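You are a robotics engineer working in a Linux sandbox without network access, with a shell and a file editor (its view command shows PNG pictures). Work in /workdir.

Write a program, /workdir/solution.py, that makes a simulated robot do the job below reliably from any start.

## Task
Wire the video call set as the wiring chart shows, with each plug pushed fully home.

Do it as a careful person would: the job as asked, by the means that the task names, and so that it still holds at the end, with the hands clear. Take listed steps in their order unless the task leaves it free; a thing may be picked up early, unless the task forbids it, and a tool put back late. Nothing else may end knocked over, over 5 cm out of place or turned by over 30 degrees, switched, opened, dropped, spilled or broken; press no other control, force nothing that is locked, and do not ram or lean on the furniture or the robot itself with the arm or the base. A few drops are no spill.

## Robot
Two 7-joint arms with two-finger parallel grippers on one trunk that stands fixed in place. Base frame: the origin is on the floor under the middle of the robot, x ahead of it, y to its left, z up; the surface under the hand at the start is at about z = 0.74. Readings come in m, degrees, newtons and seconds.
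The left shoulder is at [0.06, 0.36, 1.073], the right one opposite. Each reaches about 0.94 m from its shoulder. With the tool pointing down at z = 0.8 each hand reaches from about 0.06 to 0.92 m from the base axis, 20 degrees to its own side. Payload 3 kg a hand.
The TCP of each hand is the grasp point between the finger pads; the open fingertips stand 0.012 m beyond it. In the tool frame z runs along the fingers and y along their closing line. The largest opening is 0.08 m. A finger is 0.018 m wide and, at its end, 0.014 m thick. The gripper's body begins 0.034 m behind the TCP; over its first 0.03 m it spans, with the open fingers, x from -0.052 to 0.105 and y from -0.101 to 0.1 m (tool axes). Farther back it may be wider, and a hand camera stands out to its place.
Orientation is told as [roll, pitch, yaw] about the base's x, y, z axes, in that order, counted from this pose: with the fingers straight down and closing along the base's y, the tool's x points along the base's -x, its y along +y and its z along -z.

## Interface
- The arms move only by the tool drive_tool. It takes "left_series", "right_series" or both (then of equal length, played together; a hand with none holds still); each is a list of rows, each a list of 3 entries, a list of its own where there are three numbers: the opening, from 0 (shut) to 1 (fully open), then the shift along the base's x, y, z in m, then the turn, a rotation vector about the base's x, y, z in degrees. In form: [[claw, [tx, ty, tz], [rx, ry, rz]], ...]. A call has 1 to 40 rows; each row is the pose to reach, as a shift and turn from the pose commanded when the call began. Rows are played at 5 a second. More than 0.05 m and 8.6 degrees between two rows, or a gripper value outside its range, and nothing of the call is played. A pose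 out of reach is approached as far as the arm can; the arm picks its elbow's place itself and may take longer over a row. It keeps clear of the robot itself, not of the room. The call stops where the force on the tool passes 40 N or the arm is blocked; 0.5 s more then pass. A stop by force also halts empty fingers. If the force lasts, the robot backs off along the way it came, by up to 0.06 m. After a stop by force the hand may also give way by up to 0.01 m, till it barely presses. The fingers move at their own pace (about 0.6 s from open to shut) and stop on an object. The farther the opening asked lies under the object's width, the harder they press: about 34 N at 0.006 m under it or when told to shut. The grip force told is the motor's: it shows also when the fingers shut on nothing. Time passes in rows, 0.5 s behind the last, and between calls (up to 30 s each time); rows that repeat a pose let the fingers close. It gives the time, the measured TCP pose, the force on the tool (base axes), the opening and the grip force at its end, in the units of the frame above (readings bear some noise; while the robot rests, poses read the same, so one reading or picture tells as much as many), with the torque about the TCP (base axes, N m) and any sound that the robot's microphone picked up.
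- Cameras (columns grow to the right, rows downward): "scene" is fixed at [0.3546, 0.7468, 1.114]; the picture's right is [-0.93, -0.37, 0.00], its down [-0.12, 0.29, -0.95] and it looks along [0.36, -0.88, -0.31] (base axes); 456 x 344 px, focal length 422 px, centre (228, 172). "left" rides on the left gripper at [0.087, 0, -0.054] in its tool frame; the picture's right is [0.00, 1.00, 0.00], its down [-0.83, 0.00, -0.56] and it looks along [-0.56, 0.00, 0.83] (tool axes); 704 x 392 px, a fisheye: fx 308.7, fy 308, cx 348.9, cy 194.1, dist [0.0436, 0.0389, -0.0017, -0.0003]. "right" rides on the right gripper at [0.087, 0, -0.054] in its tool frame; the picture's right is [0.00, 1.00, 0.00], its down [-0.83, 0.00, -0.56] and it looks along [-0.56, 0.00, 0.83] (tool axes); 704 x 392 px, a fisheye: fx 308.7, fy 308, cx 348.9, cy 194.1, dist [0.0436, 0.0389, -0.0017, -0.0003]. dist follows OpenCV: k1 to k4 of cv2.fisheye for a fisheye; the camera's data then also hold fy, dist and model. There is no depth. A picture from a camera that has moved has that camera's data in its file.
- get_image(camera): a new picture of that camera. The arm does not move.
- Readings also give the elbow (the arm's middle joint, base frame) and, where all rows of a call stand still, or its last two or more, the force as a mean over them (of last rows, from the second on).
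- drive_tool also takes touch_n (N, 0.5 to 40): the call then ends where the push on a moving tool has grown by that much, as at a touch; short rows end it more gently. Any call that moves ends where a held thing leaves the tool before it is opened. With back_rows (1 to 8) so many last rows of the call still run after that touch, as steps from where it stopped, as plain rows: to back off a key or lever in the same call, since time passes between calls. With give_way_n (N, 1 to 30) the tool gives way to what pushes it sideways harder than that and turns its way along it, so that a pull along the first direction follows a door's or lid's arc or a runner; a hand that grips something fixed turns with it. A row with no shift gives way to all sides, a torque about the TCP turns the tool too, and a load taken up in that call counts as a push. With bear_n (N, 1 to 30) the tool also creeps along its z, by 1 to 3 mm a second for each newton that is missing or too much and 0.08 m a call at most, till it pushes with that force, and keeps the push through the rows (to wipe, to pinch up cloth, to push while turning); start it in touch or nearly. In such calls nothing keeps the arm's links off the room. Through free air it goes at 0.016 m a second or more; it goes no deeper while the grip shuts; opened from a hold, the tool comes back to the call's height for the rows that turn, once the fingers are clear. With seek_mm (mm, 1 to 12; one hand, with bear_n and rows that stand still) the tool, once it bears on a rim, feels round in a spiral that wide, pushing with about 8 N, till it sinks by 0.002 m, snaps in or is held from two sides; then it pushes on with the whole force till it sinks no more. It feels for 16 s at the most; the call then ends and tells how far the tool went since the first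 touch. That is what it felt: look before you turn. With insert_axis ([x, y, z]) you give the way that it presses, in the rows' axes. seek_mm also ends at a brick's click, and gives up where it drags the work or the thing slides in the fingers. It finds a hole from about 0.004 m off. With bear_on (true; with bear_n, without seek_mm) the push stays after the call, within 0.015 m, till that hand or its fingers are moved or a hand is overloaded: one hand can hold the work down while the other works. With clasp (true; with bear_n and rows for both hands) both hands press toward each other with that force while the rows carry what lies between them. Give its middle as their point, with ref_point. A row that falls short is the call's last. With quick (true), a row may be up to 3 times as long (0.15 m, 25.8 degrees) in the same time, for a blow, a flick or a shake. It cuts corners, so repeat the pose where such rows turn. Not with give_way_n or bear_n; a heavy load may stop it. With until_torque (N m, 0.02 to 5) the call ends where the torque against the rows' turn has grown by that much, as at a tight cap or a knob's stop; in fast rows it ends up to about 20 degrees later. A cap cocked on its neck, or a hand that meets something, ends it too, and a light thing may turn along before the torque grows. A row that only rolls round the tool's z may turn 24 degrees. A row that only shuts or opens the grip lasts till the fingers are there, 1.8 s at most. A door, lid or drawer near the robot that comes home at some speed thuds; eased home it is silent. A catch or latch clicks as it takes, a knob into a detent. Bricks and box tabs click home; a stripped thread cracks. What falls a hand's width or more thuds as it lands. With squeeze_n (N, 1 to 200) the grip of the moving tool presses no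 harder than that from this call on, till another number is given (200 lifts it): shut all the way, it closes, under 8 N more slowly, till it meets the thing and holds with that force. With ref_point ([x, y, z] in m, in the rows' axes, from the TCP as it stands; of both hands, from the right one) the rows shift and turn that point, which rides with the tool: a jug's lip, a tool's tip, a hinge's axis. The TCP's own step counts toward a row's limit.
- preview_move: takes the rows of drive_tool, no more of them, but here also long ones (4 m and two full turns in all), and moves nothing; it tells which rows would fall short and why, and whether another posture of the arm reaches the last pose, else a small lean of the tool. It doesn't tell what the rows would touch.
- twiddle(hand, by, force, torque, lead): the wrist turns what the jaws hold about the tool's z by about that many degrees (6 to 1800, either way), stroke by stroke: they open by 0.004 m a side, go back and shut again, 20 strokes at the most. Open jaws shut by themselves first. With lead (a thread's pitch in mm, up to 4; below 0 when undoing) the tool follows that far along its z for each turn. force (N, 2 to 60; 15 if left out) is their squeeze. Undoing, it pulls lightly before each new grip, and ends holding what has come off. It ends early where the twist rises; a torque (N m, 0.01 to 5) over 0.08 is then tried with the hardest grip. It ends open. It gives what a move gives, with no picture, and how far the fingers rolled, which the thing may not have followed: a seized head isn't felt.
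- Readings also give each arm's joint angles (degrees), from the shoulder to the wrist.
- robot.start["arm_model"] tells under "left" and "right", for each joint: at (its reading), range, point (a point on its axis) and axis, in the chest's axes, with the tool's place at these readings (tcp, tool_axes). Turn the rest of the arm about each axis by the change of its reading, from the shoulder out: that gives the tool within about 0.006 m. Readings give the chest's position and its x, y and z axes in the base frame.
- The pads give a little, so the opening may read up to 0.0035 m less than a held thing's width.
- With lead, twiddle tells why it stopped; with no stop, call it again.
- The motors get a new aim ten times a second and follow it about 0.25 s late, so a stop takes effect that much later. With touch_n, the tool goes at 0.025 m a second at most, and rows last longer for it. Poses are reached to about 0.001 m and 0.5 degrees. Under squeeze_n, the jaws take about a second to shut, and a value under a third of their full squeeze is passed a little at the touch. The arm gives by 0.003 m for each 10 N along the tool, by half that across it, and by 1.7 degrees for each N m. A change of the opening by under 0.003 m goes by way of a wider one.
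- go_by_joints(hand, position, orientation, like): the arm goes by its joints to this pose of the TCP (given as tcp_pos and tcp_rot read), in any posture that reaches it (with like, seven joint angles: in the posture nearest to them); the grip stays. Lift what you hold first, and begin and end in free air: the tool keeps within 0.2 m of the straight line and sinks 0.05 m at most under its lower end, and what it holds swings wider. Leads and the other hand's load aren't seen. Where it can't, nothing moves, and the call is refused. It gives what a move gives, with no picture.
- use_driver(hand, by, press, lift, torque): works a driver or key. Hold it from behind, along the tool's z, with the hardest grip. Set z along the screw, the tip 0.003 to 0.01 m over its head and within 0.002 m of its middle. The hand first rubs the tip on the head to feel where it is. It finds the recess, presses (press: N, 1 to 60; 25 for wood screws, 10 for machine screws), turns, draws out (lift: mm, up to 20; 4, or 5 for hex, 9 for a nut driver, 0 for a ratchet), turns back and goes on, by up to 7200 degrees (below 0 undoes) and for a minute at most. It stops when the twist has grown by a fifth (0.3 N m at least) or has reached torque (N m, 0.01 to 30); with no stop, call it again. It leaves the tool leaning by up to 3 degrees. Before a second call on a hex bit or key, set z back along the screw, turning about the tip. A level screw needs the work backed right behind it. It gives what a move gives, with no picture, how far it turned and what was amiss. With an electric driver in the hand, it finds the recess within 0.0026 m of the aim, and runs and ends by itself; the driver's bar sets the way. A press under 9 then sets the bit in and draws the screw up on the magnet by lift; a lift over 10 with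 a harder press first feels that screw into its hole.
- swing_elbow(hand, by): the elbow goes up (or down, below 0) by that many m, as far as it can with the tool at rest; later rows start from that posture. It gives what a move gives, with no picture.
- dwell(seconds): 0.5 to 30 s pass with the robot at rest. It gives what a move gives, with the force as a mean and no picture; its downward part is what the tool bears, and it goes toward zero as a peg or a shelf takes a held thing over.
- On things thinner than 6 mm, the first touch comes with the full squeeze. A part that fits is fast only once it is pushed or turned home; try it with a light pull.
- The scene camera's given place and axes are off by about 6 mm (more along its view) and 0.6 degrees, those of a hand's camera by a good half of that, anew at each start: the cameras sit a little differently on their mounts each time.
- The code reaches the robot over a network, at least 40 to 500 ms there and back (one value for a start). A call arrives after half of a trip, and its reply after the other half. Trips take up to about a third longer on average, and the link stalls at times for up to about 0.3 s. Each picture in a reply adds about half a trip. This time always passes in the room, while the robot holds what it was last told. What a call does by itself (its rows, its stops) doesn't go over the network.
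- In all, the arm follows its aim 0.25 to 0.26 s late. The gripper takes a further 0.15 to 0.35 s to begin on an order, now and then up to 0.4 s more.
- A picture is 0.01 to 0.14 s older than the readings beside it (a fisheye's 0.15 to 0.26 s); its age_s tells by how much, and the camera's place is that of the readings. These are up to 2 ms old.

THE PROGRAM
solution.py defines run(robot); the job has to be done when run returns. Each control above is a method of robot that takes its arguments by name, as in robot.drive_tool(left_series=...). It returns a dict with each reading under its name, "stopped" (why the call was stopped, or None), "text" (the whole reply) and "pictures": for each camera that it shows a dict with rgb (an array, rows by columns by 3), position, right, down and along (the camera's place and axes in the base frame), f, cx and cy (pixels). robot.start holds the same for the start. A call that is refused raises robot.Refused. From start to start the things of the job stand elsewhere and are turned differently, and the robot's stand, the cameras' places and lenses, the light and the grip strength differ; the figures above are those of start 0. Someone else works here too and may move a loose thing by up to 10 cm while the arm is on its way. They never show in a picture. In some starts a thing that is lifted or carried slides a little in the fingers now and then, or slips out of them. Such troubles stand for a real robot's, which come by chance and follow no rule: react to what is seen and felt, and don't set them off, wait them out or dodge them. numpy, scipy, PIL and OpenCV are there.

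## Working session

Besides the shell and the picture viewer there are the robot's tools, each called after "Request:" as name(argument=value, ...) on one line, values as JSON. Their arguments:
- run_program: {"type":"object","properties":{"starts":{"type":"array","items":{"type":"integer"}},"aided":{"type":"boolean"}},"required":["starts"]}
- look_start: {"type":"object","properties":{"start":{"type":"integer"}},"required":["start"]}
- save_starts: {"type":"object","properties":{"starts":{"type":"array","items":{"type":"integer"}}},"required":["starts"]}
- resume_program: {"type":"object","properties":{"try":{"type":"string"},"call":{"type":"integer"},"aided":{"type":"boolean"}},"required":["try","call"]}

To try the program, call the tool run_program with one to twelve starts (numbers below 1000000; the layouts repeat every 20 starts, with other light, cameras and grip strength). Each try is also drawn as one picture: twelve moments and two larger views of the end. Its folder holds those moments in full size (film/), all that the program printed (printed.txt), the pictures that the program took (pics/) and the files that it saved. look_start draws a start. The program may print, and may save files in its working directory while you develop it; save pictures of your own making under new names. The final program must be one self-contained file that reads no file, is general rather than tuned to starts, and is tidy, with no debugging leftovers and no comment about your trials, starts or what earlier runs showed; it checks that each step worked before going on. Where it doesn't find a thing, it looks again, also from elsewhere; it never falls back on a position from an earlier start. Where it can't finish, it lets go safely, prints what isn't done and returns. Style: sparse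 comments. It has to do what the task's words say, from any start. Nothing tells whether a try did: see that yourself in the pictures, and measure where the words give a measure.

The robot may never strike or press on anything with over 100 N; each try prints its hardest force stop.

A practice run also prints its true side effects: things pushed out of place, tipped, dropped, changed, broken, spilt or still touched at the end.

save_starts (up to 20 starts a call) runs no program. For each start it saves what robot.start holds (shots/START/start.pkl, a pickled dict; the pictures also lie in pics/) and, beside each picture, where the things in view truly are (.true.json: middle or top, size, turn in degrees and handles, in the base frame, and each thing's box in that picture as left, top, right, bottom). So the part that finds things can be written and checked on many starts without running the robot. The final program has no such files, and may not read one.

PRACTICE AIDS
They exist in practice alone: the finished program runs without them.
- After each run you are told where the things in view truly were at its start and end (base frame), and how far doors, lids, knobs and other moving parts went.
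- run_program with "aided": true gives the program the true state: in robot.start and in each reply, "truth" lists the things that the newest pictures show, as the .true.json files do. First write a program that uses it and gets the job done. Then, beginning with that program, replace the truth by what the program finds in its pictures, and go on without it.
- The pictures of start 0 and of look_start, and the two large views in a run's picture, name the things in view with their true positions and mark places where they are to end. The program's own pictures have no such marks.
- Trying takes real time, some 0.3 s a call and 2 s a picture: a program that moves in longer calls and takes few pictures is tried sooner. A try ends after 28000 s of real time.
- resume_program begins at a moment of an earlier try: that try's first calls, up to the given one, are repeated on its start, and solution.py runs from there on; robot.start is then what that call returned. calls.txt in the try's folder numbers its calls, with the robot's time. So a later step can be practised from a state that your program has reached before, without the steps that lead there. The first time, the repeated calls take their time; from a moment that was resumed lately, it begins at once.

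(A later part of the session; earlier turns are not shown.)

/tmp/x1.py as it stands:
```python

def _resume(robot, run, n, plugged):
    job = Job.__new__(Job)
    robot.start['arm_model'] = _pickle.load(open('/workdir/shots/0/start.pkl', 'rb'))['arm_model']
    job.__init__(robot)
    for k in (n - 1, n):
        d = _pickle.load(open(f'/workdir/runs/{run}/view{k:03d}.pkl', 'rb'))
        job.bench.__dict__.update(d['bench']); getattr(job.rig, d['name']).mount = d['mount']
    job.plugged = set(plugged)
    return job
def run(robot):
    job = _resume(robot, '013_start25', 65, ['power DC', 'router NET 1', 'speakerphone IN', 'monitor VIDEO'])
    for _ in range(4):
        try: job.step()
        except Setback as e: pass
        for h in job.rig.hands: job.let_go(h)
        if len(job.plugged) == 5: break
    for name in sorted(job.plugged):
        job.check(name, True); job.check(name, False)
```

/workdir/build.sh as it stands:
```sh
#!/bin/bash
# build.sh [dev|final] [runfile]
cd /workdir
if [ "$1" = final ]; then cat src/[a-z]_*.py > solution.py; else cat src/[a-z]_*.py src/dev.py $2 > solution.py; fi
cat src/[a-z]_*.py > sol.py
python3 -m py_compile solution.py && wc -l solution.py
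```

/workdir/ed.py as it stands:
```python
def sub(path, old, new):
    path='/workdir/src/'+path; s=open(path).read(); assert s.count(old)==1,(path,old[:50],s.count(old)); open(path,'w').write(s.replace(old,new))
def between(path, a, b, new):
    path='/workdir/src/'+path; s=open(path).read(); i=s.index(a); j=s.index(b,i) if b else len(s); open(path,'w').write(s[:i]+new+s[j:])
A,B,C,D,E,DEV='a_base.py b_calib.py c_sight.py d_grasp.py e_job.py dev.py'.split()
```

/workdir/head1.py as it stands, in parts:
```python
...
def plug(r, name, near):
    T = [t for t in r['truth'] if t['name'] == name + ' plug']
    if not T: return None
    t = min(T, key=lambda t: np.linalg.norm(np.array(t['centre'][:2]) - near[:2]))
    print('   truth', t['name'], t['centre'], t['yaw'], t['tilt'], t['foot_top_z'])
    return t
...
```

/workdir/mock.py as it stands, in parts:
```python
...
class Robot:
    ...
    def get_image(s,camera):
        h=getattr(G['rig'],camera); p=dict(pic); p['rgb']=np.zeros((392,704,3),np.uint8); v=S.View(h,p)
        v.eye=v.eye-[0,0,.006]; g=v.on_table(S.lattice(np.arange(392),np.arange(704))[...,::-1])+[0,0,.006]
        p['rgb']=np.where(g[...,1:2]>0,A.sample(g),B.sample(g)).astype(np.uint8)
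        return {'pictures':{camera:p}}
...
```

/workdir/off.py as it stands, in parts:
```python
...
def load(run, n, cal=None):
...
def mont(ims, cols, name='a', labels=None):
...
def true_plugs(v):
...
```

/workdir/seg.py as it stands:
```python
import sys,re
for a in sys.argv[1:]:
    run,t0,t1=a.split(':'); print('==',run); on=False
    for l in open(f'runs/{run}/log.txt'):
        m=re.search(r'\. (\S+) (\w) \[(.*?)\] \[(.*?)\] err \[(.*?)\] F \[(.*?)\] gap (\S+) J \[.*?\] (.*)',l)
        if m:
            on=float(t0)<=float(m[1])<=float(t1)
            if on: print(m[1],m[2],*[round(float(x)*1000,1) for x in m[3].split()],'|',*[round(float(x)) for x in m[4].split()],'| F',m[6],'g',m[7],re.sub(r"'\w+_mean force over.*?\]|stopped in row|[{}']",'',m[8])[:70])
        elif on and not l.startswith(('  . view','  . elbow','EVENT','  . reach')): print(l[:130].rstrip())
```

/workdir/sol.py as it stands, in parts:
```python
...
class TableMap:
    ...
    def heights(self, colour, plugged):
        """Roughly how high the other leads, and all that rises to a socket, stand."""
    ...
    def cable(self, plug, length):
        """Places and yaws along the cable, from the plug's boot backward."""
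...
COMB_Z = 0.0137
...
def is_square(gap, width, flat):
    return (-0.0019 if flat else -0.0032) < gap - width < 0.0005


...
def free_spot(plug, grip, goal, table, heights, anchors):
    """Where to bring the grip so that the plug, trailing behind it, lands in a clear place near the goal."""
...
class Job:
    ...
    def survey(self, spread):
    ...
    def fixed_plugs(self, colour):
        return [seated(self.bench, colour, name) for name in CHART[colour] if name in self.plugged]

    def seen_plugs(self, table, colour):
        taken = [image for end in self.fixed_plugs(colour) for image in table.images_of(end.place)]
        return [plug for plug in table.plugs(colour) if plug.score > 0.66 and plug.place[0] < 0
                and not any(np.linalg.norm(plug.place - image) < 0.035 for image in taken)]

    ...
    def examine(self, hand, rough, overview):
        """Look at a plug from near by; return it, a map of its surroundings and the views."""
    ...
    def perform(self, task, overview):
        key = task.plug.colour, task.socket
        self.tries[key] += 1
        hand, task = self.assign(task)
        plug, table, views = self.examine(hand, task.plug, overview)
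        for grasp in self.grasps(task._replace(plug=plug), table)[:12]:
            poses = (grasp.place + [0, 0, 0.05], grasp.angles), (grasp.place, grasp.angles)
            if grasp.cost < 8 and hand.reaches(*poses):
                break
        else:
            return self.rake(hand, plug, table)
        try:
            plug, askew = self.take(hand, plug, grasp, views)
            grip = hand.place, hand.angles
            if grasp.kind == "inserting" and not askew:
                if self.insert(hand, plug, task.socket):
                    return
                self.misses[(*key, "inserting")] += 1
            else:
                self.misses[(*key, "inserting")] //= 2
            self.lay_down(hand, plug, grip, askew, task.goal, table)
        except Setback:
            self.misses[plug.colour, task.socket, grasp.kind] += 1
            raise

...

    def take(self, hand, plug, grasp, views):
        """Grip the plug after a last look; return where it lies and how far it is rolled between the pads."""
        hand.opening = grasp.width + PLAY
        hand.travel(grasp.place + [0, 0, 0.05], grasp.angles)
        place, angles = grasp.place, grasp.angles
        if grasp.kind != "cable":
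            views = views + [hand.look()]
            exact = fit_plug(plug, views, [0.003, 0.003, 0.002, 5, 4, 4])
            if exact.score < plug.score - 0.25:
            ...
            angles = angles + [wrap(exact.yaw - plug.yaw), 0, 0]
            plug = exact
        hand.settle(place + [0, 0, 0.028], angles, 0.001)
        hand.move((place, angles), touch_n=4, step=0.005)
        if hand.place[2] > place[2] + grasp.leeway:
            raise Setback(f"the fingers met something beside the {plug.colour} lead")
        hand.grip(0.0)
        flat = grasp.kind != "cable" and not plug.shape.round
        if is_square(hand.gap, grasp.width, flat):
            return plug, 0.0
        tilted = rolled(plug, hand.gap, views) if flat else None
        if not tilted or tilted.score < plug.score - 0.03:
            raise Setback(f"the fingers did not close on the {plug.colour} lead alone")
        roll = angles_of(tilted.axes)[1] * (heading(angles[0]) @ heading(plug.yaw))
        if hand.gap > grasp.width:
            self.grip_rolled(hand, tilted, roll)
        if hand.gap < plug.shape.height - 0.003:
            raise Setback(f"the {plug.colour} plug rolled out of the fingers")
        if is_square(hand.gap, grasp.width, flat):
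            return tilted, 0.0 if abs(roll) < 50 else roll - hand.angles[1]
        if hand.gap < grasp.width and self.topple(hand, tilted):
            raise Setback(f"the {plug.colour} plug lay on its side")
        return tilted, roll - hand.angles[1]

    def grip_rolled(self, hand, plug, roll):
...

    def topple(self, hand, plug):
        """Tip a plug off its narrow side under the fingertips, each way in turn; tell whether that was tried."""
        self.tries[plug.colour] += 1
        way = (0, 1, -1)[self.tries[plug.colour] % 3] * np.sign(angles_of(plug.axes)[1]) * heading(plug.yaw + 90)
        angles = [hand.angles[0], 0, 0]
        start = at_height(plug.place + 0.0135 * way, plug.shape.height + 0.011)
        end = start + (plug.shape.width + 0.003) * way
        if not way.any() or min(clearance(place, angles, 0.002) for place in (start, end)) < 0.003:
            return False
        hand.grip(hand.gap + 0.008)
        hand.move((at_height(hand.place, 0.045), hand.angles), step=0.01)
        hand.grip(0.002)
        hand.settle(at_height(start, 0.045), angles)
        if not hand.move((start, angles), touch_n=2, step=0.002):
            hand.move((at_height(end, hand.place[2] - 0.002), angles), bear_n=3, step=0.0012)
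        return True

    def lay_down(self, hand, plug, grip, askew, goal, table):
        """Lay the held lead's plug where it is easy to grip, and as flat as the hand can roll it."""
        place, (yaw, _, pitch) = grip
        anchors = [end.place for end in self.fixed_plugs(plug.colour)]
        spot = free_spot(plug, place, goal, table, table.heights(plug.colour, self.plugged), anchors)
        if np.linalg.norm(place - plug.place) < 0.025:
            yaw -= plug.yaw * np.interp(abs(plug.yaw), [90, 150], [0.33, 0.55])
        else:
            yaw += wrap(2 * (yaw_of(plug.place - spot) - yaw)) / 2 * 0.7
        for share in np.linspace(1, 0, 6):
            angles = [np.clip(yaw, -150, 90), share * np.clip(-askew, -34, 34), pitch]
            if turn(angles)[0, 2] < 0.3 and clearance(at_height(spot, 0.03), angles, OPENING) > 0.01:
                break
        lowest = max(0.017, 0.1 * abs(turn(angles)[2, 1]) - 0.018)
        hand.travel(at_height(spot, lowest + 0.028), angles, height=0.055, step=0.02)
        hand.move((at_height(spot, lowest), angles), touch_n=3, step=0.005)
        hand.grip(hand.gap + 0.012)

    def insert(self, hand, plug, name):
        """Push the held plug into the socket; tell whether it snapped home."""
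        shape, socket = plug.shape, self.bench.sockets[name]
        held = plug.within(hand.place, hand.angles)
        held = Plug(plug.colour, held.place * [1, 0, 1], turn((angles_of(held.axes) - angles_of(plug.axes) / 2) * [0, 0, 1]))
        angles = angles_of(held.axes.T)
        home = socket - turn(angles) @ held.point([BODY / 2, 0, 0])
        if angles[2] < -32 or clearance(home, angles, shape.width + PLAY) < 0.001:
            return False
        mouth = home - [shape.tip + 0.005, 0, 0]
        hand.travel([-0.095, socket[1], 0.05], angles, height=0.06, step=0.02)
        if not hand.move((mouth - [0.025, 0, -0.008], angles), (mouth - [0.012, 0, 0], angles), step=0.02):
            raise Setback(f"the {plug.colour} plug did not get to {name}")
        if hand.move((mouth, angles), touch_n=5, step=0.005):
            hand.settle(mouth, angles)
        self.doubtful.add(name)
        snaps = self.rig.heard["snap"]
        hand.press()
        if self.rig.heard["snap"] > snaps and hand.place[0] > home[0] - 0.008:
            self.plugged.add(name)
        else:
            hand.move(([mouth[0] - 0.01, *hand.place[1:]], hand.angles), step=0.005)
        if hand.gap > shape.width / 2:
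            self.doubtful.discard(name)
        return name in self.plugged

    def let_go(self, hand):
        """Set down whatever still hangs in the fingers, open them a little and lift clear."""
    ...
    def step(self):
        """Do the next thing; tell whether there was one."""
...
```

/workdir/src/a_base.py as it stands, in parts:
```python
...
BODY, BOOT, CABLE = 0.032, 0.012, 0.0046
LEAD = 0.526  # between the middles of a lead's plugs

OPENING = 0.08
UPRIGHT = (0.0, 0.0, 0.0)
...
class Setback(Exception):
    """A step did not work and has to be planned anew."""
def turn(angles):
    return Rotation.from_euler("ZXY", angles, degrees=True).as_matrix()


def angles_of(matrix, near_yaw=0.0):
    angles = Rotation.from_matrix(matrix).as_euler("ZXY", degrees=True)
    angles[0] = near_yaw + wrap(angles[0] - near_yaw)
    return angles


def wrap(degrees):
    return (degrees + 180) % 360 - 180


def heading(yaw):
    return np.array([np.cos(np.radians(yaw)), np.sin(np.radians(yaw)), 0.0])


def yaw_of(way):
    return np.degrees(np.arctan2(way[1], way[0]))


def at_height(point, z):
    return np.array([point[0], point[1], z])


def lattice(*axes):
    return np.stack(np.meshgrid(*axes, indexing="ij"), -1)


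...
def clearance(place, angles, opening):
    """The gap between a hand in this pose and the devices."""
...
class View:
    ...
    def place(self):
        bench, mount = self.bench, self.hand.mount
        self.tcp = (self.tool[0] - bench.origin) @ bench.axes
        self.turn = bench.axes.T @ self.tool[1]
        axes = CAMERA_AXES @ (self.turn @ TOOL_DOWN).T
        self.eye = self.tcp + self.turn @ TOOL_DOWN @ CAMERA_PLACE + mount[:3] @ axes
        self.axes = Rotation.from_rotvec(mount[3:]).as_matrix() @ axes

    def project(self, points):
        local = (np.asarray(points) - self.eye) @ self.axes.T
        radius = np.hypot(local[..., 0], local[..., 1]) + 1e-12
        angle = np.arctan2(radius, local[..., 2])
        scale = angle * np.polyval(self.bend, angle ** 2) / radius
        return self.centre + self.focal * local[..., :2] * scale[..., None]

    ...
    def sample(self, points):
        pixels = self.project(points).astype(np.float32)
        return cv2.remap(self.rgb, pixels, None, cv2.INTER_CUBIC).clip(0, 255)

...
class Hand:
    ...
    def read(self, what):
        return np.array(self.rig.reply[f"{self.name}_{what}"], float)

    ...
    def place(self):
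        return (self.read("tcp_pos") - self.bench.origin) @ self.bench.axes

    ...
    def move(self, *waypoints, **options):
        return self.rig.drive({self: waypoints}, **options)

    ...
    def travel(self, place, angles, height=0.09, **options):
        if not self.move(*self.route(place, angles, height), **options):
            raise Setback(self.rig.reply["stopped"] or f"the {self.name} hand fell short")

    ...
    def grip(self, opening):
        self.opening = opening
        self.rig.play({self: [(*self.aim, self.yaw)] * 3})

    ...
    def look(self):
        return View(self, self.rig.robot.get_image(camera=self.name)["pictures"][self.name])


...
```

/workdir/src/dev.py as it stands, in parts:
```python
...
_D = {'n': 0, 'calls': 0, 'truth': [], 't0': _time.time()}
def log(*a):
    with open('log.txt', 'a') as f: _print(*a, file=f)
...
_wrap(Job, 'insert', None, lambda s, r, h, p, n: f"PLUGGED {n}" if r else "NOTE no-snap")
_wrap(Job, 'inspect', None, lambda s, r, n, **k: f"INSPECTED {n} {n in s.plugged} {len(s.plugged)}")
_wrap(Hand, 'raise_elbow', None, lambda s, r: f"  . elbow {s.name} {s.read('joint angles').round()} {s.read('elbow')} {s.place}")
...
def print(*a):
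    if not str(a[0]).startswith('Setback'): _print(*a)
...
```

Request:
resume_program(try="013_start25", call=272, aided=true)

```text
start 25: the program crashed; ended at 775 s after 111 calls; force stops 0; side effects: none; picture: runs/015_start25/film.png
truly, at the start (base frame, m): black lead middle [0.71, 0.012, 0.743]; black plug middle [0.768, -0.231, 0.75], turned -144.0 degrees; black plug middle [0.702, 0.27, 0.746], turned 9.0 degrees; green lead middle [0.729, 0.161, 0.743]; green plug middle [0.754, -0.102, 0.746], turned -175.0 degrees; green plug middle [0.706, 0.424, 0.746], turned 5.0 degrees; red lead middle [0.737, -0.167, 0.745]; red plug middle [0.663, 0.078, 0.746], turned 25.0 degrees; red plug middle [0.752, -0.423, 0.746], turned -174.0 degrees; yellow lead middle [0.699, -0.229, 0.744]; yellow plug middle [0.76, 0.027, 0.747], turned -17.0 degrees; yellow plug middle [0.638, -0.485, 0.746], turned 167.0 degrees; white lead middle [0.526, -0.109, 0.743]; white plug middle [0.52, 0.152, 0.746], turned 1.0 degrees; white plug middle [0.531, -0.371, 0.746], turned -179.0 degrees
truly, at the end (base frame, m): black lead middle [0.681, 0.112, 0.749]; black plug middle [0.653, -0.146, 0.746], turned 169.0 degrees; black plug middle [0.78, 0.315, 0.766], turned -89.0 degrees; green lead middle [0.679, 0.104, 0.749]; green plug middle [0.631, -0.123, 0.747], turned 157.0 degrees; green plug middle [0.783, 0.197, 0.766], turned -90.0 degrees; red lead middle [0.624, -0.176, 0.747]; red plug middle [0.622, 0.061, 0.746], turned 13.0 degrees; red plug middle [0.54, -0.379, 0.75], turned -159.0 degrees; yellow lead middle [0.65, -0.207, 0.75]; yellow plug middle [0.655, 0.032, 0.747], turned 2.0 degrees; yellow plug middle [0.782, -0.319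, 0.766], turned -90.0 degrees; white lead middle [0.63, -0.306, 0.748]; white plug middle [0.55, -0.074, 0.747], turned 36.0 degrees; white plug middle [0.781, -0.445, 0.766], turned -91.0 degrees
Traceback (most recent call last):
  File "solution.py", line 1417, in run
    job.check(name, True); job.check(name, False)
    ~~~~~~~~~^^^^^^^^^^^^
  File "solution.py", line 1218, in check
    self.inspect(name, push)
    ~~~~~~~~~~~~^^^^^^^^^^^^
  File "solution.py", line 1371, in g
    if after: log(after(self, r, *a, **k))
                  ~~~~~^^^^^^^^^^^^^^^^^^
TypeError: <lambda>() takes 3 positional arguments but 4 were given
```

```bash
cd /workdir && sed -i 's/lambda s, r, n, \*\*k: f"INSPECTED/lambda s, r, n, *k: f"INSPECTED/' src/dev.py && python3 story.py 015_start25; python3 seg.py 015_start25:565:600; cat cr.py; python3 -c "
from off import *
ims=[];lab=[]
for n in (4,5,9,10,14,15,19,20):
    v=load('015_start25',n); T=[(p,y) for c,p,y,t in true_plugs(v) if c=='red' and p[1]<-.2]
    print(n,T); c=np.round(v.project(T[0][0])).astype(int)-50
    ims.append(cv2.resize(v.rgb[c[1]:c[1]+100,c[0]:c[0]+100],None,fx=2.5,fy=2.5,interpolation=2)[::-1,::-1]); lab.append(n)
mont(ims,4,labels=lab)"
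```

```text
== 015_start25
2 cam red -250,-344 y-68 s0.82 |r inse 0.5 X:lay on its side
7 cam red -252,-346 y-68 s0.83 |r inse 2.0 X:lay on its side
12 cam red -258,-352 y-75 s0.82 |r body 2.1 g-5.4 roll 79 78
17 cam red -253,-329 y-60 s0.80 |r inse 2.0 X:lay on its side P
== 015_start25
567.9 r -251.2 -337.0 61.9 | -70 0 -18 | F 0.7, -0.7, -0.4 g 0.0262    
  fit [4, 3, 5] red [-0.2493 -0.3418  0.0088] yaw -71 pitch 1.5 sc 0.77 moved [ 0.1 -0.2  0.9] [-0.3  0.1 -0.8] TRUEERR [-0.6  0.1
570.3 r -249.7 -336.9 41.2 | -71 0 -18 | F 0.0, 0.0, -1.1 g 0.0262    
571.5 r -250.1 -337.8 42.5 | -71 0 -18 | F -0.5, -0.1, 0.0 g 0.0262    
572.8 r -250.0 -337.7 42.5 | -71 0 -18 | F -0.2, 0.4, -0.4 g 0.0262    
575.0 r -252.0 -341.0 16.5 | -71 0 -18 | F 0.5, -0.1, -0.3 g 0.0262 touch_n: 4   
576.8 r -252.0 -340.9 16.4 | -70 0 -18 | F -0.5, -0.6, 0.2 g 0.0113    
  fit [4, 3, 5] red [-0.2497 -0.342   0.0101] yaw -71 pitch 1.3 sc 0.97 moved [0.1 1.3 0.4] [ -0.3 -10.1  -0.3] TRUEERR [-0.5 -0.3
579.4 r -252.0 -340.9 16.4 | -70 0 -18 | F -0.7, 0.8, 0.5 g 0.0194    
581.0 r -251.9 -340.9 44.2 | -70 0 -18 | F -0.4, 0.0, -0.3 g 0.0194    
582.8 r -251.9 -340.8 44.2 | -70 0 -18 | F 0.0, 0.3, 0.6 g 0.0026    
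584.4 r -235.8 -338.7 45.3 | -70 0 0 | F -0.1, -1.1, -0.1 g 0.0026    
585.7 r -236.6 -337.9 45.4 | -70 0 0 | F 0.9, -0.9, 0.0 g 0.0026    
588.6 r -236.7 -338.0 31.2 | -70 0 0 | F -0.9, -0.4, -0.8 g 0.0026 touch_n: 2 NOTOK  10 (right hand): the force on the tool changed by as
593.0 r -218.3 -331.2 19.9 | -70 0 0 | F -0.8, -0.7, 1.2 g 0.0026 bear_n: 3   
SETBACK the red plug lay on its side
594.7 r -217.5 -331.2 85.6 | -70 0 0 | F 0.1, 0.5, 0.0 g 0.0026    
597.1 r -217.5 -331.2 85.5 | -70 0 0 | F -0.8, -0.2, -0.2 g 0.0795    
from off import *
import sys
ims=[];lab=[]
for a in sys.argv[1:]:
    run,ns=a.split(':')
    for n in map(int,ns.split(',')):
        c,gp,ga,pp,pa,doubt,vs=pickle.load(open(f'runs/{run}/fit{n:03d}.pkl','rb'))
        v=load(run,n); p=Plug(c,pp,pa); k=1.6 if np.linalg.norm(v.eye-pp)<.14 else 2.4
        ims.append(crop(v,p,int(110/k),k,[Plug(c,gp,ga)] if len(vs)==1 else [])[0]); lab.append(f'{run[9:]}/{n}')
mont(ims,6,labels=lab)
4 [(array([-0.2497, -0.341 ,  0.0104]), np.float64(-71.03600955615235))]
5 [(array([-0.2497, -0.341 ,  0.0104]), np.float64(-71.03600955615235))]
9 [(array([-0.2507, -0.343 ,  0.0104]), np.float64(-71.03600955615235))]
10 [(array([-0.2507, -0.343 ,  0.0104]), np.float64(-71.03600955615235))]
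14 [(array([-0.2567, -0.348 ,  0.0104]), np.float64(-74.03600955615235))]
15 [(array([-0.2567, -0.348 ,  0.0104]), np.float64(-74.03600955615235))]
19 [(array([-0.2527, -0.328 ,  0.0104]), np.float64(-61.03600955615235))]
20 [(array([-0.2527, -0.328 ,  0.0104]), np.float64(-61.03600955615235))]
```

View /workdir/v/a.png

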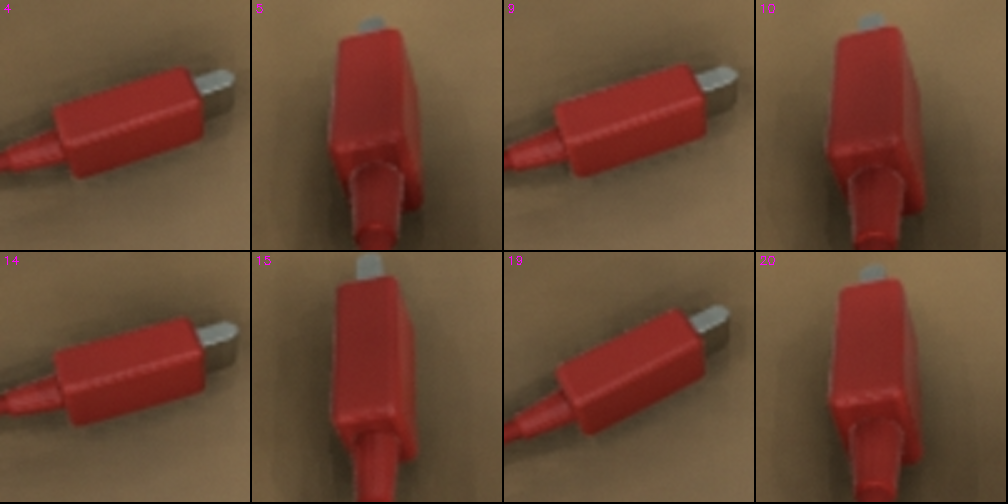

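```bash
cd /workdir && cat > _p.py <<'EOF'
from ed import *
between(E, "    def topple(", "    def lay_down(", '''    def roll_over(self, hand, plug, table):
        """Turn a plug off its narrow side by rolling its cable under the fingertips; tell whether that was tried."""
        self.tries[plug.colour] += 1
        trace = table.cable(plug, 0.026)
        if not trace or self.tries[plug.colour] % 3 == 0:
            return False
        middle, yaw = trace[-1]
        roll = wrap(2 * angles_of(plug.axes)[1]) / 2
        stroke = CABLE * np.radians(roll + np.copysign(SPRING_BACK, roll)) * heading(yaw + 90)
        start = at_height(middle - stroke / 4, COMB_Z)
        angles = [hand.angles[0] + wrap(2 * (yaw - hand.angles[0])) / 2, 0, 0]
        if min(clearance(place, angles, 0.002) for place in (start, start + stroke)) < 0.002:
            return False
        hand.grip(hand.gap + 0.008)
        hand.move((at_height(hand.place, 0.045), hand.angles), step=0.01)
        hand.grip(0.002)
        hand.move((at_height(start, 0.045), angles))
        if not hand.move((start, angles), touch_n=3, step=0.002):
            hand.move((hand.place + stroke, angles), bear_n=5, step=0.001)
        return True

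''')
sub(E, "self.topple(hand, tilted)", "self.roll_over(hand, tilted, table)")
sub(E, "self.take(hand, plug, grasp, views)", "self.take(hand, plug, grasp, views, table)")
sub(E, "def take(self, hand, plug, grasp, views)", "def take(self, hand, plug, grasp, views, table)")
sub(A, "LEAD = 0.526  # between the middles of a lead's plugs\n", "LEAD = 0.526  # between the middles of a lead's plugs\nSPRING_BACK = 35  # degrees of twist that a cable gives back\n")
EOF
python3 _p.py; ./build.sh dev /tmp/x1.py
```

```text
1422 solution.py
```

Request:
resume_program(try="013_start25", call=272, aided=true)

```text
start 25: the program ran to its end; ended at 881 s after 145 calls; force stops 1, the hardest at 40 N; side effects: none; picture: runs/016_start25/film.png
truly, at the start (base frame, m): black lead middle [0.71, 0.012, 0.743]; black plug middle [0.768, -0.231, 0.75], turned -144.0 degrees; black plug middle [0.702, 0.27, 0.746], turned 9.0 degrees; green lead middle [0.729, 0.161, 0.743]; green plug middle [0.754, -0.102, 0.746], turned -175.0 degrees; green plug middle [0.706, 0.424, 0.746], turned 5.0 degrees; red lead middle [0.737, -0.167, 0.745]; red plug middle [0.663, 0.078, 0.746], turned 25.0 degrees; red plug middle [0.752, -0.423, 0.746], turned -174.0 degrees; yellow lead middle [0.699, -0.229, 0.744]; yellow plug middle [0.76, 0.027, 0.747], turned -17.0 degrees; yellow plug middle [0.638, -0.485, 0.746], turned 167.0 degrees; white lead middle [0.526, -0.109, 0.743]; white plug middle [0.52, 0.152, 0.746], turned 1.0 degrees; white plug middle [0.531, -0.371, 0.746], turned -179.0 degrees
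truly, at the end (base frame, m): black lead middle [0.681, 0.113, 0.749]; black plug middle [0.653, -0.146, 0.746], turned 170.0 degrees; black plug middle [0.78, 0.315, 0.766], turned -89.0 degrees; green lead middle [0.679, 0.104, 0.749]; green plug middle [0.63, -0.123, 0.747], turned 158.0 degrees; green plug middle [0.783, 0.197, 0.766], turned -90.0 degrees; red lead middle [0.637, -0.173, 0.746]; red plug middle [0.621, 0.062, 0.746], turned 13.0 degrees; red plug middle [0.55, -0.37, 0.749], turned -168.0 degrees; yellow lead middle [0.65, -0.207, 0.75]; yellow plug middle [0.655, 0.032, 0.747], turned 2.0 degrees; yellow plug middle [0.782, -0.319, 0.766], turned -90.0 degrees; white lead middle [0.63, -0.306, 0.748]; white plug middle [0.55, -0.074, 0.747], turned 36.0 degrees; white plug middle [0.781, -0.445, 0.766], turned -90.0 degrees; wiring chart middle [1.022, -0.109, 0.896], turned -85.0 degrees
```

```bash
cd /workdir && python3 story.py 016_start25; grep -B1 "'bear_n': 5" runs/016_start25/log.txt | cut -c1-125; grep -A3 -B3 "^PUSH" runs/016_start25/log.txt | grep -E "PUSH" | cut -c1-100;  grep -B1 "^INSPECTED" runs/016_start25/log.txt | grep -o "TRUEERR.*"; cat > e12.py <<'EOF'
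from off import *
import sys
ims=[];lab=[]
for n in (4,5,9,10,14,15,19,20):
    v=load(sys.argv[1],n); T=[(p,y) for c,p,y,t in true_plugs(v) if c=='red' and p[1]<-.2]
    if not T: continue
    c=np.round(v.project(T[0][0])).astype(int)-50
    ims.append(cv2.resize(v.rgb[c[1]:c[1]+100,c[0]:c[0]+100],None,fx=1.7,fy=1.7,interpolation=2)[::-1,::-1]); lab.append(n)
mont(ims,8,labels=lab)
EOF
python3 e12.py 016_start25
```

```text
== 016_start25
2 cam red -250,-344 y-68 s0.81 |r inse 0.5 X:lay on its side
7 cam red -253,-348 y-75 s0.84 |r inse 2.0 X:lay on its side
12 cam red -246,-353 y-75 s0.82 |r body 2.1 !force g-5.3 roll 79 79
17 cam red -240,-311 y-60 s0.84 |r inse 2.0 X:lay on its side P P P P
  . 589.5 r [-0.265  -0.2901  0.0171] [-86.6   0.    0.1] err [-0.8  0.7  3.4] F [-0.6, 1.5, 2.3] gap 0.0 J [ 17  28 -10 139 
  . 592.5 r [-0.2569 -0.2901  0.0169] [-86.6  -0.1   0.1] err [-1.1 -0.4 -0.2] F [-2.0, -0.3, 5.4] gap 0.0021 J [ 17  28 -10 
--
  . 638.3 r [-0.26   -0.2924  0.0169] [-96.7   0.    0.1] err [0.4 0.5 3.2] F [-2.0, 0.4, 0.9] gap 0.0028 J [ 21  28 -14 138 
  . 641.2 r [-0.2517 -0.293   0.0169] [-96.7   0.    0.2] err [-0.8  0.6  0. ] F [-1.3, -0.1, 4.2] gap 0.0024 J [ 21  29 -14 
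--
  . 723.2 r [-0.2626 -0.264   0.0171] [-77.8   0.    0. ] err [ 0.5 -0.4  3.4] F [0.4, -0.2, 1.3] gap 0.0015 J [ 29  29 -18 1
  . 726.2 r [-0.2543 -0.262   0.0168] [-77.8   0.1   0. ] err [-0.5  0.2 -0.3] F [-1.3, 0.4, 6.1] gap 0.0015 J [ 29  30 -18 1
PUSH monitor VIDEO True [-1.3 -0.3  0.7] None
PUSH power DC True [-0.9  0.7  0.9] None
PUSH router NET 1 True [-2.5  0.7  0.9] None
PUSH speakerphone IN True [-1.6 -0.3  0.6] None
TRUEERR [16.2  5.8 -0.3] yaw -21 tilt 89
TRUEERR [ 6.6 -0.1 -0.2] yaw -4 tilt 89
TRUEERR [ 0.3  0.2 -0.3] yaw -4 tilt 90
TRUEERR [ 0.6  0.5 -0.6] yaw -2 tilt 90
```

View /workdir/v/a.png

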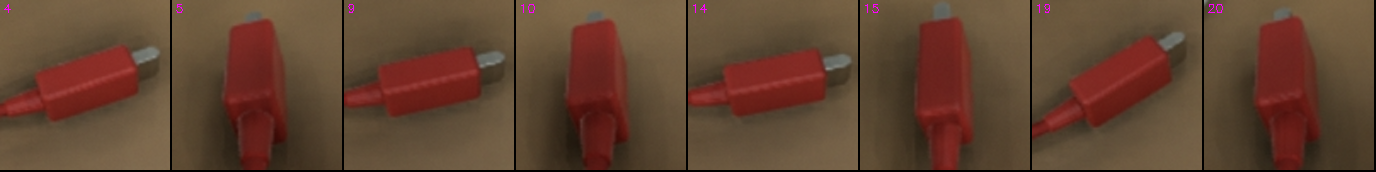

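```bash
cd /workdir && sed -n '1,/return job/p' /tmp/x1.py > resume_head.py && cat resume_head.py > /tmp/x2.py && cat >> /tmp/x2.py <<'EOF'
def run(robot):
    job = _resume(robot, '013_start25', 65, ['power DC', 'router NET 1', 'speakerphone IN', 'monitor VIDEO'])
    h = job.rig.right
    def find():
        t = job.survey(0.28)
        p = min(job.seen_plugs(t, 'red'), key=lambda p: p.place[1])
        return job.examine(h, p, t)
    plug, table, views = find()
    m, yaw = table.cable(plug, 0.026)[-1]
    way = heading(yaw + 90); ang = [wrap(yaw + 180), 0, 0]
    h.opening = 0.0
    s = at_height(m - 0.008 * way, COMB_Z)
    h.travel(at_height(s, 0.04), ang)
    h.move((s, ang), touch_n=3, step=0.002); log('TAG touch', h.look().n)
    for k in range(3):
        h.move((h.place + 0.007 * way, ang), bear_n=10, step=0.001); log('TAG roll', h.look().n)
    h.move((at_height(h.place, 0.03), ang)); log('TAG lifted', h.look().n)
    for sign in (1, -1):
        h.move((at_height(h.place, 0.09), h.angles))
        plug, table, views = find()
        ang = [plug.yaw, 0, 0]; h.opening = 0.028
        h.travel(at_height(plug.place, 0.06), ang); log('TAG before', h.look().n)
        h.move((at_height(plug.place, 0.016), ang), touch_n=4, step=0.005); h.grip(0)
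        up = [-0.25, -0.3, 0.14]
        h.move((at_height(h.place, 0.05), ang), (up, [0, 0, 0]), (up, [0, 85 * sign, 0]), step=0.02)
        robot.get_image(camera='scene')
        h.move((up, [0, 0, 0]), (at_height(plug.place, 0.05), ang), (at_height(plug.place, 0.018), ang), step=0.02)
        h.grip(0.04); h.move((at_height(h.place, 0.06), ang)); log('TAG after', h.look().n)
EOF
./build.sh dev /tmp/x2.py; cat > e12.py <<'EOF'
from off import *
import sys,re
ims=[];lab=[]
for tag,n in re.findall(r'TAG (\S+) (\d+)',open(f'runs/{sys.argv[1]}/log.txt').read()):
    v=load(sys.argv[1],int(n)); T=[(p,y) for c,p,y,t in true_plugs(v) if c=='red' and p[1]<-.2]
    if not T: continue
    c=np.round(v.project(T[0][0])).astype(int)-65
    ims.append(cv2.warpAffine(v.rgb,np.float32([[1.3,0,-1.3*c[0]],[0,1.3,-1.3*c[1]]]),(170,170))[::-1,::-1]); lab.append(tag+n)
mont(ims,5,labels=lab)
EOF
```

```text
1441 solution.py
```

Request:
resume_program(try="013_start25", call=272, aided=true)

```text
start 25: the program ran to its end; ended at 667 s after 61 calls; force stops 0; side effects: none; picture: runs/017_start25/film.png
truly, at the start (base frame, m): black lead middle [0.71, 0.012, 0.743]; black plug middle [0.768, -0.231, 0.75], turned -144.0 degrees; black plug middle [0.702, 0.27, 0.746], turned 9.0 degrees; green lead middle [0.729, 0.161, 0.743]; green plug middle [0.754, -0.102, 0.746], turned -175.0 degrees; green plug middle [0.706, 0.424, 0.746], turned 5.0 degrees; red lead middle [0.737, -0.167, 0.745]; red plug middle [0.663, 0.078, 0.746], turned 25.0 degrees; red plug middle [0.752, -0.423, 0.746], turned -174.0 degrees; yellow lead middle [0.699, -0.229, 0.744]; yellow plug middle [0.76, 0.027, 0.747], turned -17.0 degrees; yellow plug middle [0.638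, -0.485, 0.746], turned 167.0 degrees; white lead middle [0.526, -0.109, 0.743]; white plug middle [0.52, 0.152, 0.746], turned 1.0 degrees; white plug middle [0.531, -0.371, 0.746], turned -179.0 degrees
truly, at the end (base frame, m): black lead middle [0.674, 0.111, 0.749]; black plug middle [0.597, -0.135, 0.746], turned 153.0 degrees; black plug middle [0.78, 0.315, 0.766], turned -88.0 degrees; green lead middle [0.668, 0.092, 0.749]; green plug middle [0.573, -0.129, 0.748], turned 139.0 degrees; green plug middle [0.783, 0.197, 0.766], turned -90.0 degrees; red lead middle [0.562, -0.2, 0.747]; red plug middle [0.626, 0.039, 0.748], turned -10.0 degrees; red plug middle [0.546, -0.388, 0.75], turned 74.0 degrees; yellow lead middle [0.623, -0.211, 0.751]; yellow plug middle [0.651, 0.012, 0.75], turned -20.0 degrees; yellow plug middle [0.782, -0.319, 0.766], turned -90.0 degrees; white lead middle [0.609, -0.304, 0.748]; white plug middle [0.543, -0.061, 0.747], turned 8.0 degrees; white plug middle [0.781, -0.445, 0.766], turned -91.0 degrees
```

```bash
cd /workdir && python3 e12.py 017_start25; grep -E "'bear_n': 10|NOTOK" runs/017_start25/log.txt | cut -c1-125
```

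```text
  . 568.3 r [-0.2712 -0.2898  0.0169] [94.  -0.   0.1] err [-1.4  1.3  3.2] F [-0.8, -0.8, 1.2] gap 0.0002 J [ -4  26   6 141
  . 571.3 r [-0.2643 -0.2899  0.0163] [94.  -0.1  0.1] err [-0.1 -0.6 -0.6] F [-4.9, 0.3, 12.9] gap 0.0002 J [ -4  27   6 139
  . 574.3 r [-0.2572 -0.2895  0.0168] [94.1  0.2 -0.1] err [0.1 0.  0.5] F [-1.5, -0.8, 7.1] gap 0.0002 J [ -5  28   6 138 -1
  . 577.4 r [-0.2499 -0.2889  0.0165] [94.1  0.  -0.1] err [ 0.3  0.1 -0.3] F [-3.7, -0.7, 11.2] gap 0.0002 J [ -5  28   6 13
```

View /workdir/v/a.png

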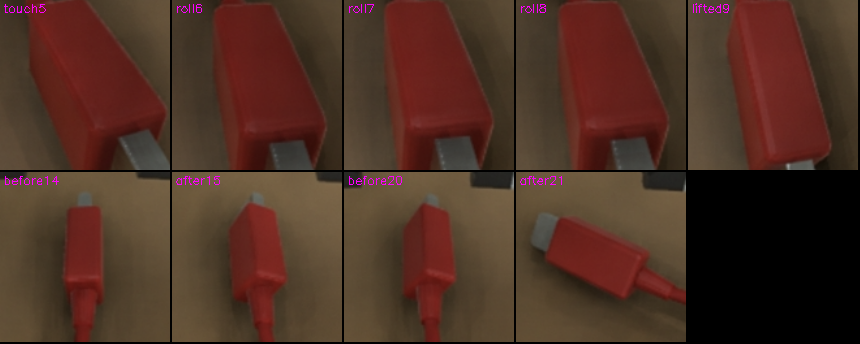

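```bash
cd /workdir && cat > _p.py <<'EOF'
from ed import *
between(E, "    def roll_over(", "    def insert(", '''    def lay_down(self, hand, plug, grip, askew, goal, table):
        """Lay the held lead's plug where it is easy to grip, and as flat as the hand can roll it."""
        place, (yaw, _, pitch) = grip
        anchors = [end.place for end in self.fixed_plugs(plug.colour)]
        spot = free_spot(plug, place, goal, table, table.heights(plug.colour, self.plugged), anchors)
        on_its_side = abs(askew) > 55
        if on_its_side:
            yaw = 0.0
        elif np.linalg.norm(place - plug.place) < 0.025:
            yaw -= plug.yaw * np.interp(abs(plug.yaw), [90, 150], [0.33, 0.55])
        else:
            yaw += wrap(2 * (yaw_of(plug.place - spot) - yaw)) / 2 * 0.7
        for share in np.linspace(1, 0, 6):
            angles = np.array([np.clip(yaw, -150, 90), share * np.clip(-askew, -38, 38), pitch])
            if turn(angles)[0, 2] < 0.3 and clearance(at_height(spot, 0.03), angles, OPENING) > 0.01:
                break
        lowest = max(0.017, 0.1 * abs(turn(angles)[2, 1]) - 0.018)
        if on_its_side:
            hand.travel(at_height(spot, 0.13), 2 * angles * [0, 1, 0], height=0.13, step=0.02)
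        hand.travel(at_height(spot, lowest + 0.028), angles, height=0.055, step=0.02)
        hand.move((at_height(spot, lowest), angles), touch_n=3, step=0.005)
        hand.grip(hand.gap + 0.012)

''')
sub(E, """        if hand.gap < grasp.width and self.roll_over(hand, tilted, table):
            raise Setback(f"the {plug.colour} plug lay on its side")
        return tilted, roll - hand.angles[1]
""", """        return tilted, roll - hand.angles[1]
""")
sub(E, """        if is_square(hand.gap, grasp.width, flat):
            return tilted, 0.0 if abs(roll) < 50 else roll - hand.angles[1]
        return tilted, roll - hand.angles[1]
""", """        if abs(roll) < 50 and is_square(hand.gap, grasp.width, flat):
            return tilted, 0.0
        if abs(roll) < 50 and hand.gap < grasp.width:
            return tilted, -np.copysign(50, roll)
        return tilted, roll - hand.angles[1]
""")
sub(E, "self.take(hand, plug, grasp, views, table)", "self.take(hand, plug, grasp, views)")
sub(E, "def take(self, hand, plug, grasp, views, table)", "def take(self, hand, plug, grasp, views)")
sub(A, "SPRING_BACK = 35  # degrees of twist that a cable gives back\n", "")
EOF
python3 _p.py; cat resume_head.py > /tmp/x1.py; cat >> /tmp/x1.py <<'EOF'
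def run(robot):
    job = _resume(robot, '013_start25', 65, ['power DC', 'router NET 1', 'speakerphone IN', 'monitor VIDEO'])
    for k in range(5):
        try: job.step()
        except Setback as e: pass
        log('TAG t', _D['n'])
        for h in job.rig.hands: job.let_go(h)
        if len(job.plugged) == 5: break
EOF
./build.sh dev /tmp/x1.py
```

```text
1404 solution.py
```

Request:
resume_program(try="013_start25", call=272, aided=true)

```text
start 25: the program ran to its end; ended at 792 s after 122 calls; force stops 0; side effects: none; picture: runs/018_start25/film.png
truly, at the start (base frame, m): black lead middle [0.71, 0.012, 0.743]; black plug middle [0.768, -0.231, 0.75], turned -144.0 degrees; black plug middle [0.702, 0.27, 0.746], turned 9.0 degrees; green lead middle [0.729, 0.161, 0.743]; green plug middle [0.754, -0.102, 0.746], turned -175.0 degrees; green plug middle [0.706, 0.424, 0.746], turned 5.0 degrees; red lead middle [0.737, -0.167, 0.745]; red plug middle [0.663, 0.078, 0.746], turned 25.0 degrees; red plug middle [0.752, -0.423, 0.746], turned -174.0 degrees; yellow lead middle [0.699, -0.229, 0.744]; yellow plug middle [0.76, 0.027, 0.747], turned -17.0 degrees; yellow plug middle [0.638, -0.485, 0.746], turned 167.0 degrees; white lead middle [0.526, -0.109, 0.743]; white plug middle [0.52, 0.152, 0.746], turned 1.0 degrees; white plug middle [0.531, -0.371, 0.746], turned -179.0 degrees
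truly, at the end (base frame, m): black lead middle [0.675, 0.109, 0.749]; black plug middle [0.602, -0.139, 0.746], turned 155.0 degrees; black plug middle [0.78, 0.314, 0.766], turned -88.0 degrees; green lead middle [0.669, 0.091, 0.749]; green plug middle [0.577, -0.132, 0.747], turned 138.0 degrees; green plug middle [0.783, 0.197, 0.766], turned -90.0 degrees; red lead middle [0.574, -0.275, 0.746]; red plug middle [0.626, -0.021, 0.747], turned -5.0 degrees; red plug middle [0.594, -0.491, 0.75], turned -105.0 degrees; yellow lead middle [0.627, -0.211, 0.749]; yellow plug middle [0.653, 0.015, 0.75], turned -17.0 degrees; yellow plug middle [0.782, -0.319, 0.766], turned -90.0 degrees; white lead middle [0.611, -0.305, 0.748]; white plug middle [0.544, -0.062, 0.747], turned 11.0 degrees; white plug middle [0.781, -0.445, 0.766], turned -91.0 degrees
```

```bash
cd /workdir && python3 story.py 018_start25; python3 e12.py 018_start25; grep -E "NOTOK" runs/018_start25/log.txt | cut -c1-125
```

```text
== 018_start25
2 cam red -250,-344 y-68 s0.81 |r inse 0.5 g-5.6 roll 80 80
7 cam red -265,-378 y-53 s0.83 |r inse 0.5 g-5.7 roll 76 76
12 cam red -260,-407 y-53 s0.83 |r inse 0.5 g-5.6 roll 78 78
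17 cam red -259,-442 y-60 s0.85 |r inse 0.5 g-5.4 roll 76 76
22 cam red -228,-440 y-22 s0.91 |r inse 0.5 g-5.4 roll 79 79
```

View /workdir/v/a.png

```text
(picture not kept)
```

```bash
cd /workdir && python3 -c "
from off import *
ims=[];lab=[]
for run,ns in (('013_start25',(46,50,55,60,65,95,100,105,110,115,120,165)),('018_start25',(7,12,17,22))):
  for n in ns:
    v=load(run,n); ims.append(v.sample(lattice(np.arange(-.05,-.32,-.0014),np.arange(-0.06,-.5,-.0014),[.004])[:,:,0])); 
    T=[(round(p[2]*1e3,1),t['tilt']) for c,p,y,t in true_plugs(v) if c=='red' and p[1]<-.1]
    lab.append(f'{n} {T[0][0]} {T[0][1]}' if T else n)
mont(ims,4,labels=lab)"; grep -A40 "TASK.*view 110" runs/013_start25/log.txt | grep -A8 "NOTE roll" | cut -c1-75
```

```text
NOTE roll 69 -72
  . 1044.5 r [-0.2344 -0.1359  0.0654] [-20.8  33.8 -17.7] err [ 0.6 -0.4 -
  . 1046.7 r [-0.2353 -0.135   0.0365] [-20.6  34.2 -17.7] err [-0.3  0.5 -
  . 1048.5 r [-0.2353 -0.135   0.0364] [-20.6  34.2 -17.7] err [-0.2  0.3 -
END 4
  . 1050.1 r [-0.2365 -0.1344  0.0878] [-20.6  34.2 -17.7] err [-1.2  0.6  
  . 1052.2 r [-0.2364 -0.1344  0.0876] [-20.6  34.2 -17.7] err [-0.6  0.4  
  . 1056.3 l [-0.1265  0.2797  0.2803] [ 0.1 -0.1 20.4] err [ 3.5 -0.3  0.3
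  . 1056.3 r [-0.1294 -0.2783  0.2784] [ 0.1  0.3 20. ] err [ 0.6  1.7 -1.6
```

View /workdir/v/a.png

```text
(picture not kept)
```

```bash
cd /workdir && cat > _p.py <<'EOF'
from ed import *
between(E, "    def lay_down(", "    def insert(", '''    def lay_down(self, hand, plug, grip, askew, goal, table):
        """Lay the held lead's plug where it is easy to grip. A kink that keeps it from lying flat is bent back."""
        place, (yaw, _, pitch) = grip
        trace = table.cable(plug, 0.13) if abs(askew) > 55 else []
        if trace:
            pivot, course = trace[-1]
            goal = pivot + (0.005 * len(trace) + 0.05) * heading(course)
        anchors = [end.place for end in self.fixed_plugs(plug.colour)]
        spot = free_spot(plug, place, goal, table, table.heights(plug.colour, self.plugged), anchors)
        if trace:
            yaw += wrap(yaw_of(spot - pivot) - plug.yaw) + np.clip(course - plug.yaw, -45, 45)
        elif np.linalg.norm(place - plug.place) < 0.025:
            yaw -= plug.yaw * np.interp(abs(plug.yaw), [90, 150], [0.33, 0.55])
        else:
            yaw += wrap(2 * (yaw_of(plug.place - spot) - yaw)) / 2 * 0.7
        for share in np.linspace(1, 0, 6):
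            angles = [np.clip(yaw, -180, 110), share * np.clip(-askew, -34, 34), share * pitch]
            if turn(angles)[0, 2] < 0.3 and clearance(at_height(spot, 0.03), angles, OPENING) > 0.01:
                break
        lowest = max(0.017, 0.1 * abs(turn(angles)[2, 1]) - 0.018)
        hand.travel(at_height(spot, lowest + 0.028), angles, height=0.055, step=0.02)
        hand.move((at_height(spot, lowest), angles), touch_n=3, step=0.005)
        hand.grip(hand.gap + 0.012)

''')
EOF
python3 _p.py; ./build.sh dev /tmp/x1.py
```

```text
1405 solution.py
```

Request:
resume_program(try="013_start25", call=272, aided=true)

```text
start 25: the program ran to its end; ended at 783 s after 120 calls; force stops 0; side effects: none; picture: runs/019_start25/film.png
truly, at the start (base frame, m): black lead middle [0.71, 0.012, 0.743]; black plug middle [0.768, -0.231, 0.75], turned -144.0 degrees; black plug middle [0.702, 0.27, 0.746], turned 9.0 degrees; green lead middle [0.729, 0.161, 0.743]; green plug middle [0.754, -0.102, 0.746], turned -175.0 degrees; green plug middle [0.706, 0.424, 0.746], turned 5.0 degrees; red lead middle [0.737, -0.167, 0.745]; red plug middle [0.663, 0.078, 0.746], turned 25.0 degrees; red plug middle [0.752, -0.423, 0.746], turned -174.0 degrees; yellow lead middle [0.699, -0.229, 0.744]; yellow plug middle [0.76, 0.027, 0.747], turned -17.0 degrees; yellow plug middle [0.638, -0.485, 0.746], turned 167.0 degrees; white lead middle [0.526, -0.109, 0.743]; white plug middle [0.52, 0.152, 0.746], turned 1.0 degrees; white plug middle [0.531, -0.371, 0.746], turned -179.0 degrees
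truly, at the end (base frame, m): black lead middle [0.681, 0.112, 0.749]; black plug middle [0.653, -0.146, 0.746], turned 169.0 degrees; black plug middle [0.78, 0.315, 0.766], turned -89.0 degrees; green lead middle [0.679, 0.104, 0.749]; green plug middle [0.63, -0.123, 0.747], turned 157.0 degrees; green plug middle [0.783, 0.197, 0.766], turned -90.0 degrees; red lead middle [0.62, -0.165, 0.746]; red plug middle [0.622, 0.061, 0.746], turned 13.0 degrees; red plug middle [0.501, -0.34, 0.75], turned -179.0 degrees; yellow lead middle [0.65, -0.207, 0.75]; yellow plug middle [0.655, 0.032, 0.747], turned 2.0 degrees; yellow plug middle [0.782, -0.319, 0.766], turned -90.0 degrees; white lead middle [0.629, -0.304, 0.748]; white plug middle [0.55, -0.073, 0.747], turned 37.0 degrees; white plug middle [0.781, -0.445, 0.766], turned -91.0 degrees
```

```bash
cd /workdir && python3 story.py 019_start25; cat > e13.py <<'EOF'
from off import *
import sys,re
ims=[];lab=[];run=sys.argv[1]
for n in map(int,re.findall(r'TASK t=\S+ real=\S+ view (\d+)',open(f'runs/{run}/log.txt').read())):
    v=load(run,n); ims.append(v.sample(lattice(np.arange(-.05,-.32,-.0018),np.arange(-0.06,-.55,-.0018),[.004])[:,:,0])); lab.append(n)
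mont(ims,5,labels=lab)
EOF
python3 e13.py 019_start25
```

```text
== 019_start25
2 cam red -250,-344 y-68 s0.81 |r inse 0.5 g-5.7 roll 80 80 X:right hand fell short
7 cam red -265,-302 y-165 s0.96 |r body 2.1 g-0.7
12 cam red -277,-300 y-90 s0.96 |r inse 0.5 g-5.6 roll 73 73 X:right hand fell short
17 cam red -256,-312 y-142 s0.96 |r body 2.1 g-0.7
22 cam red -276,-311 y-83 s0.95 |r inse 0.5 g-5.9 roll -45 50
```

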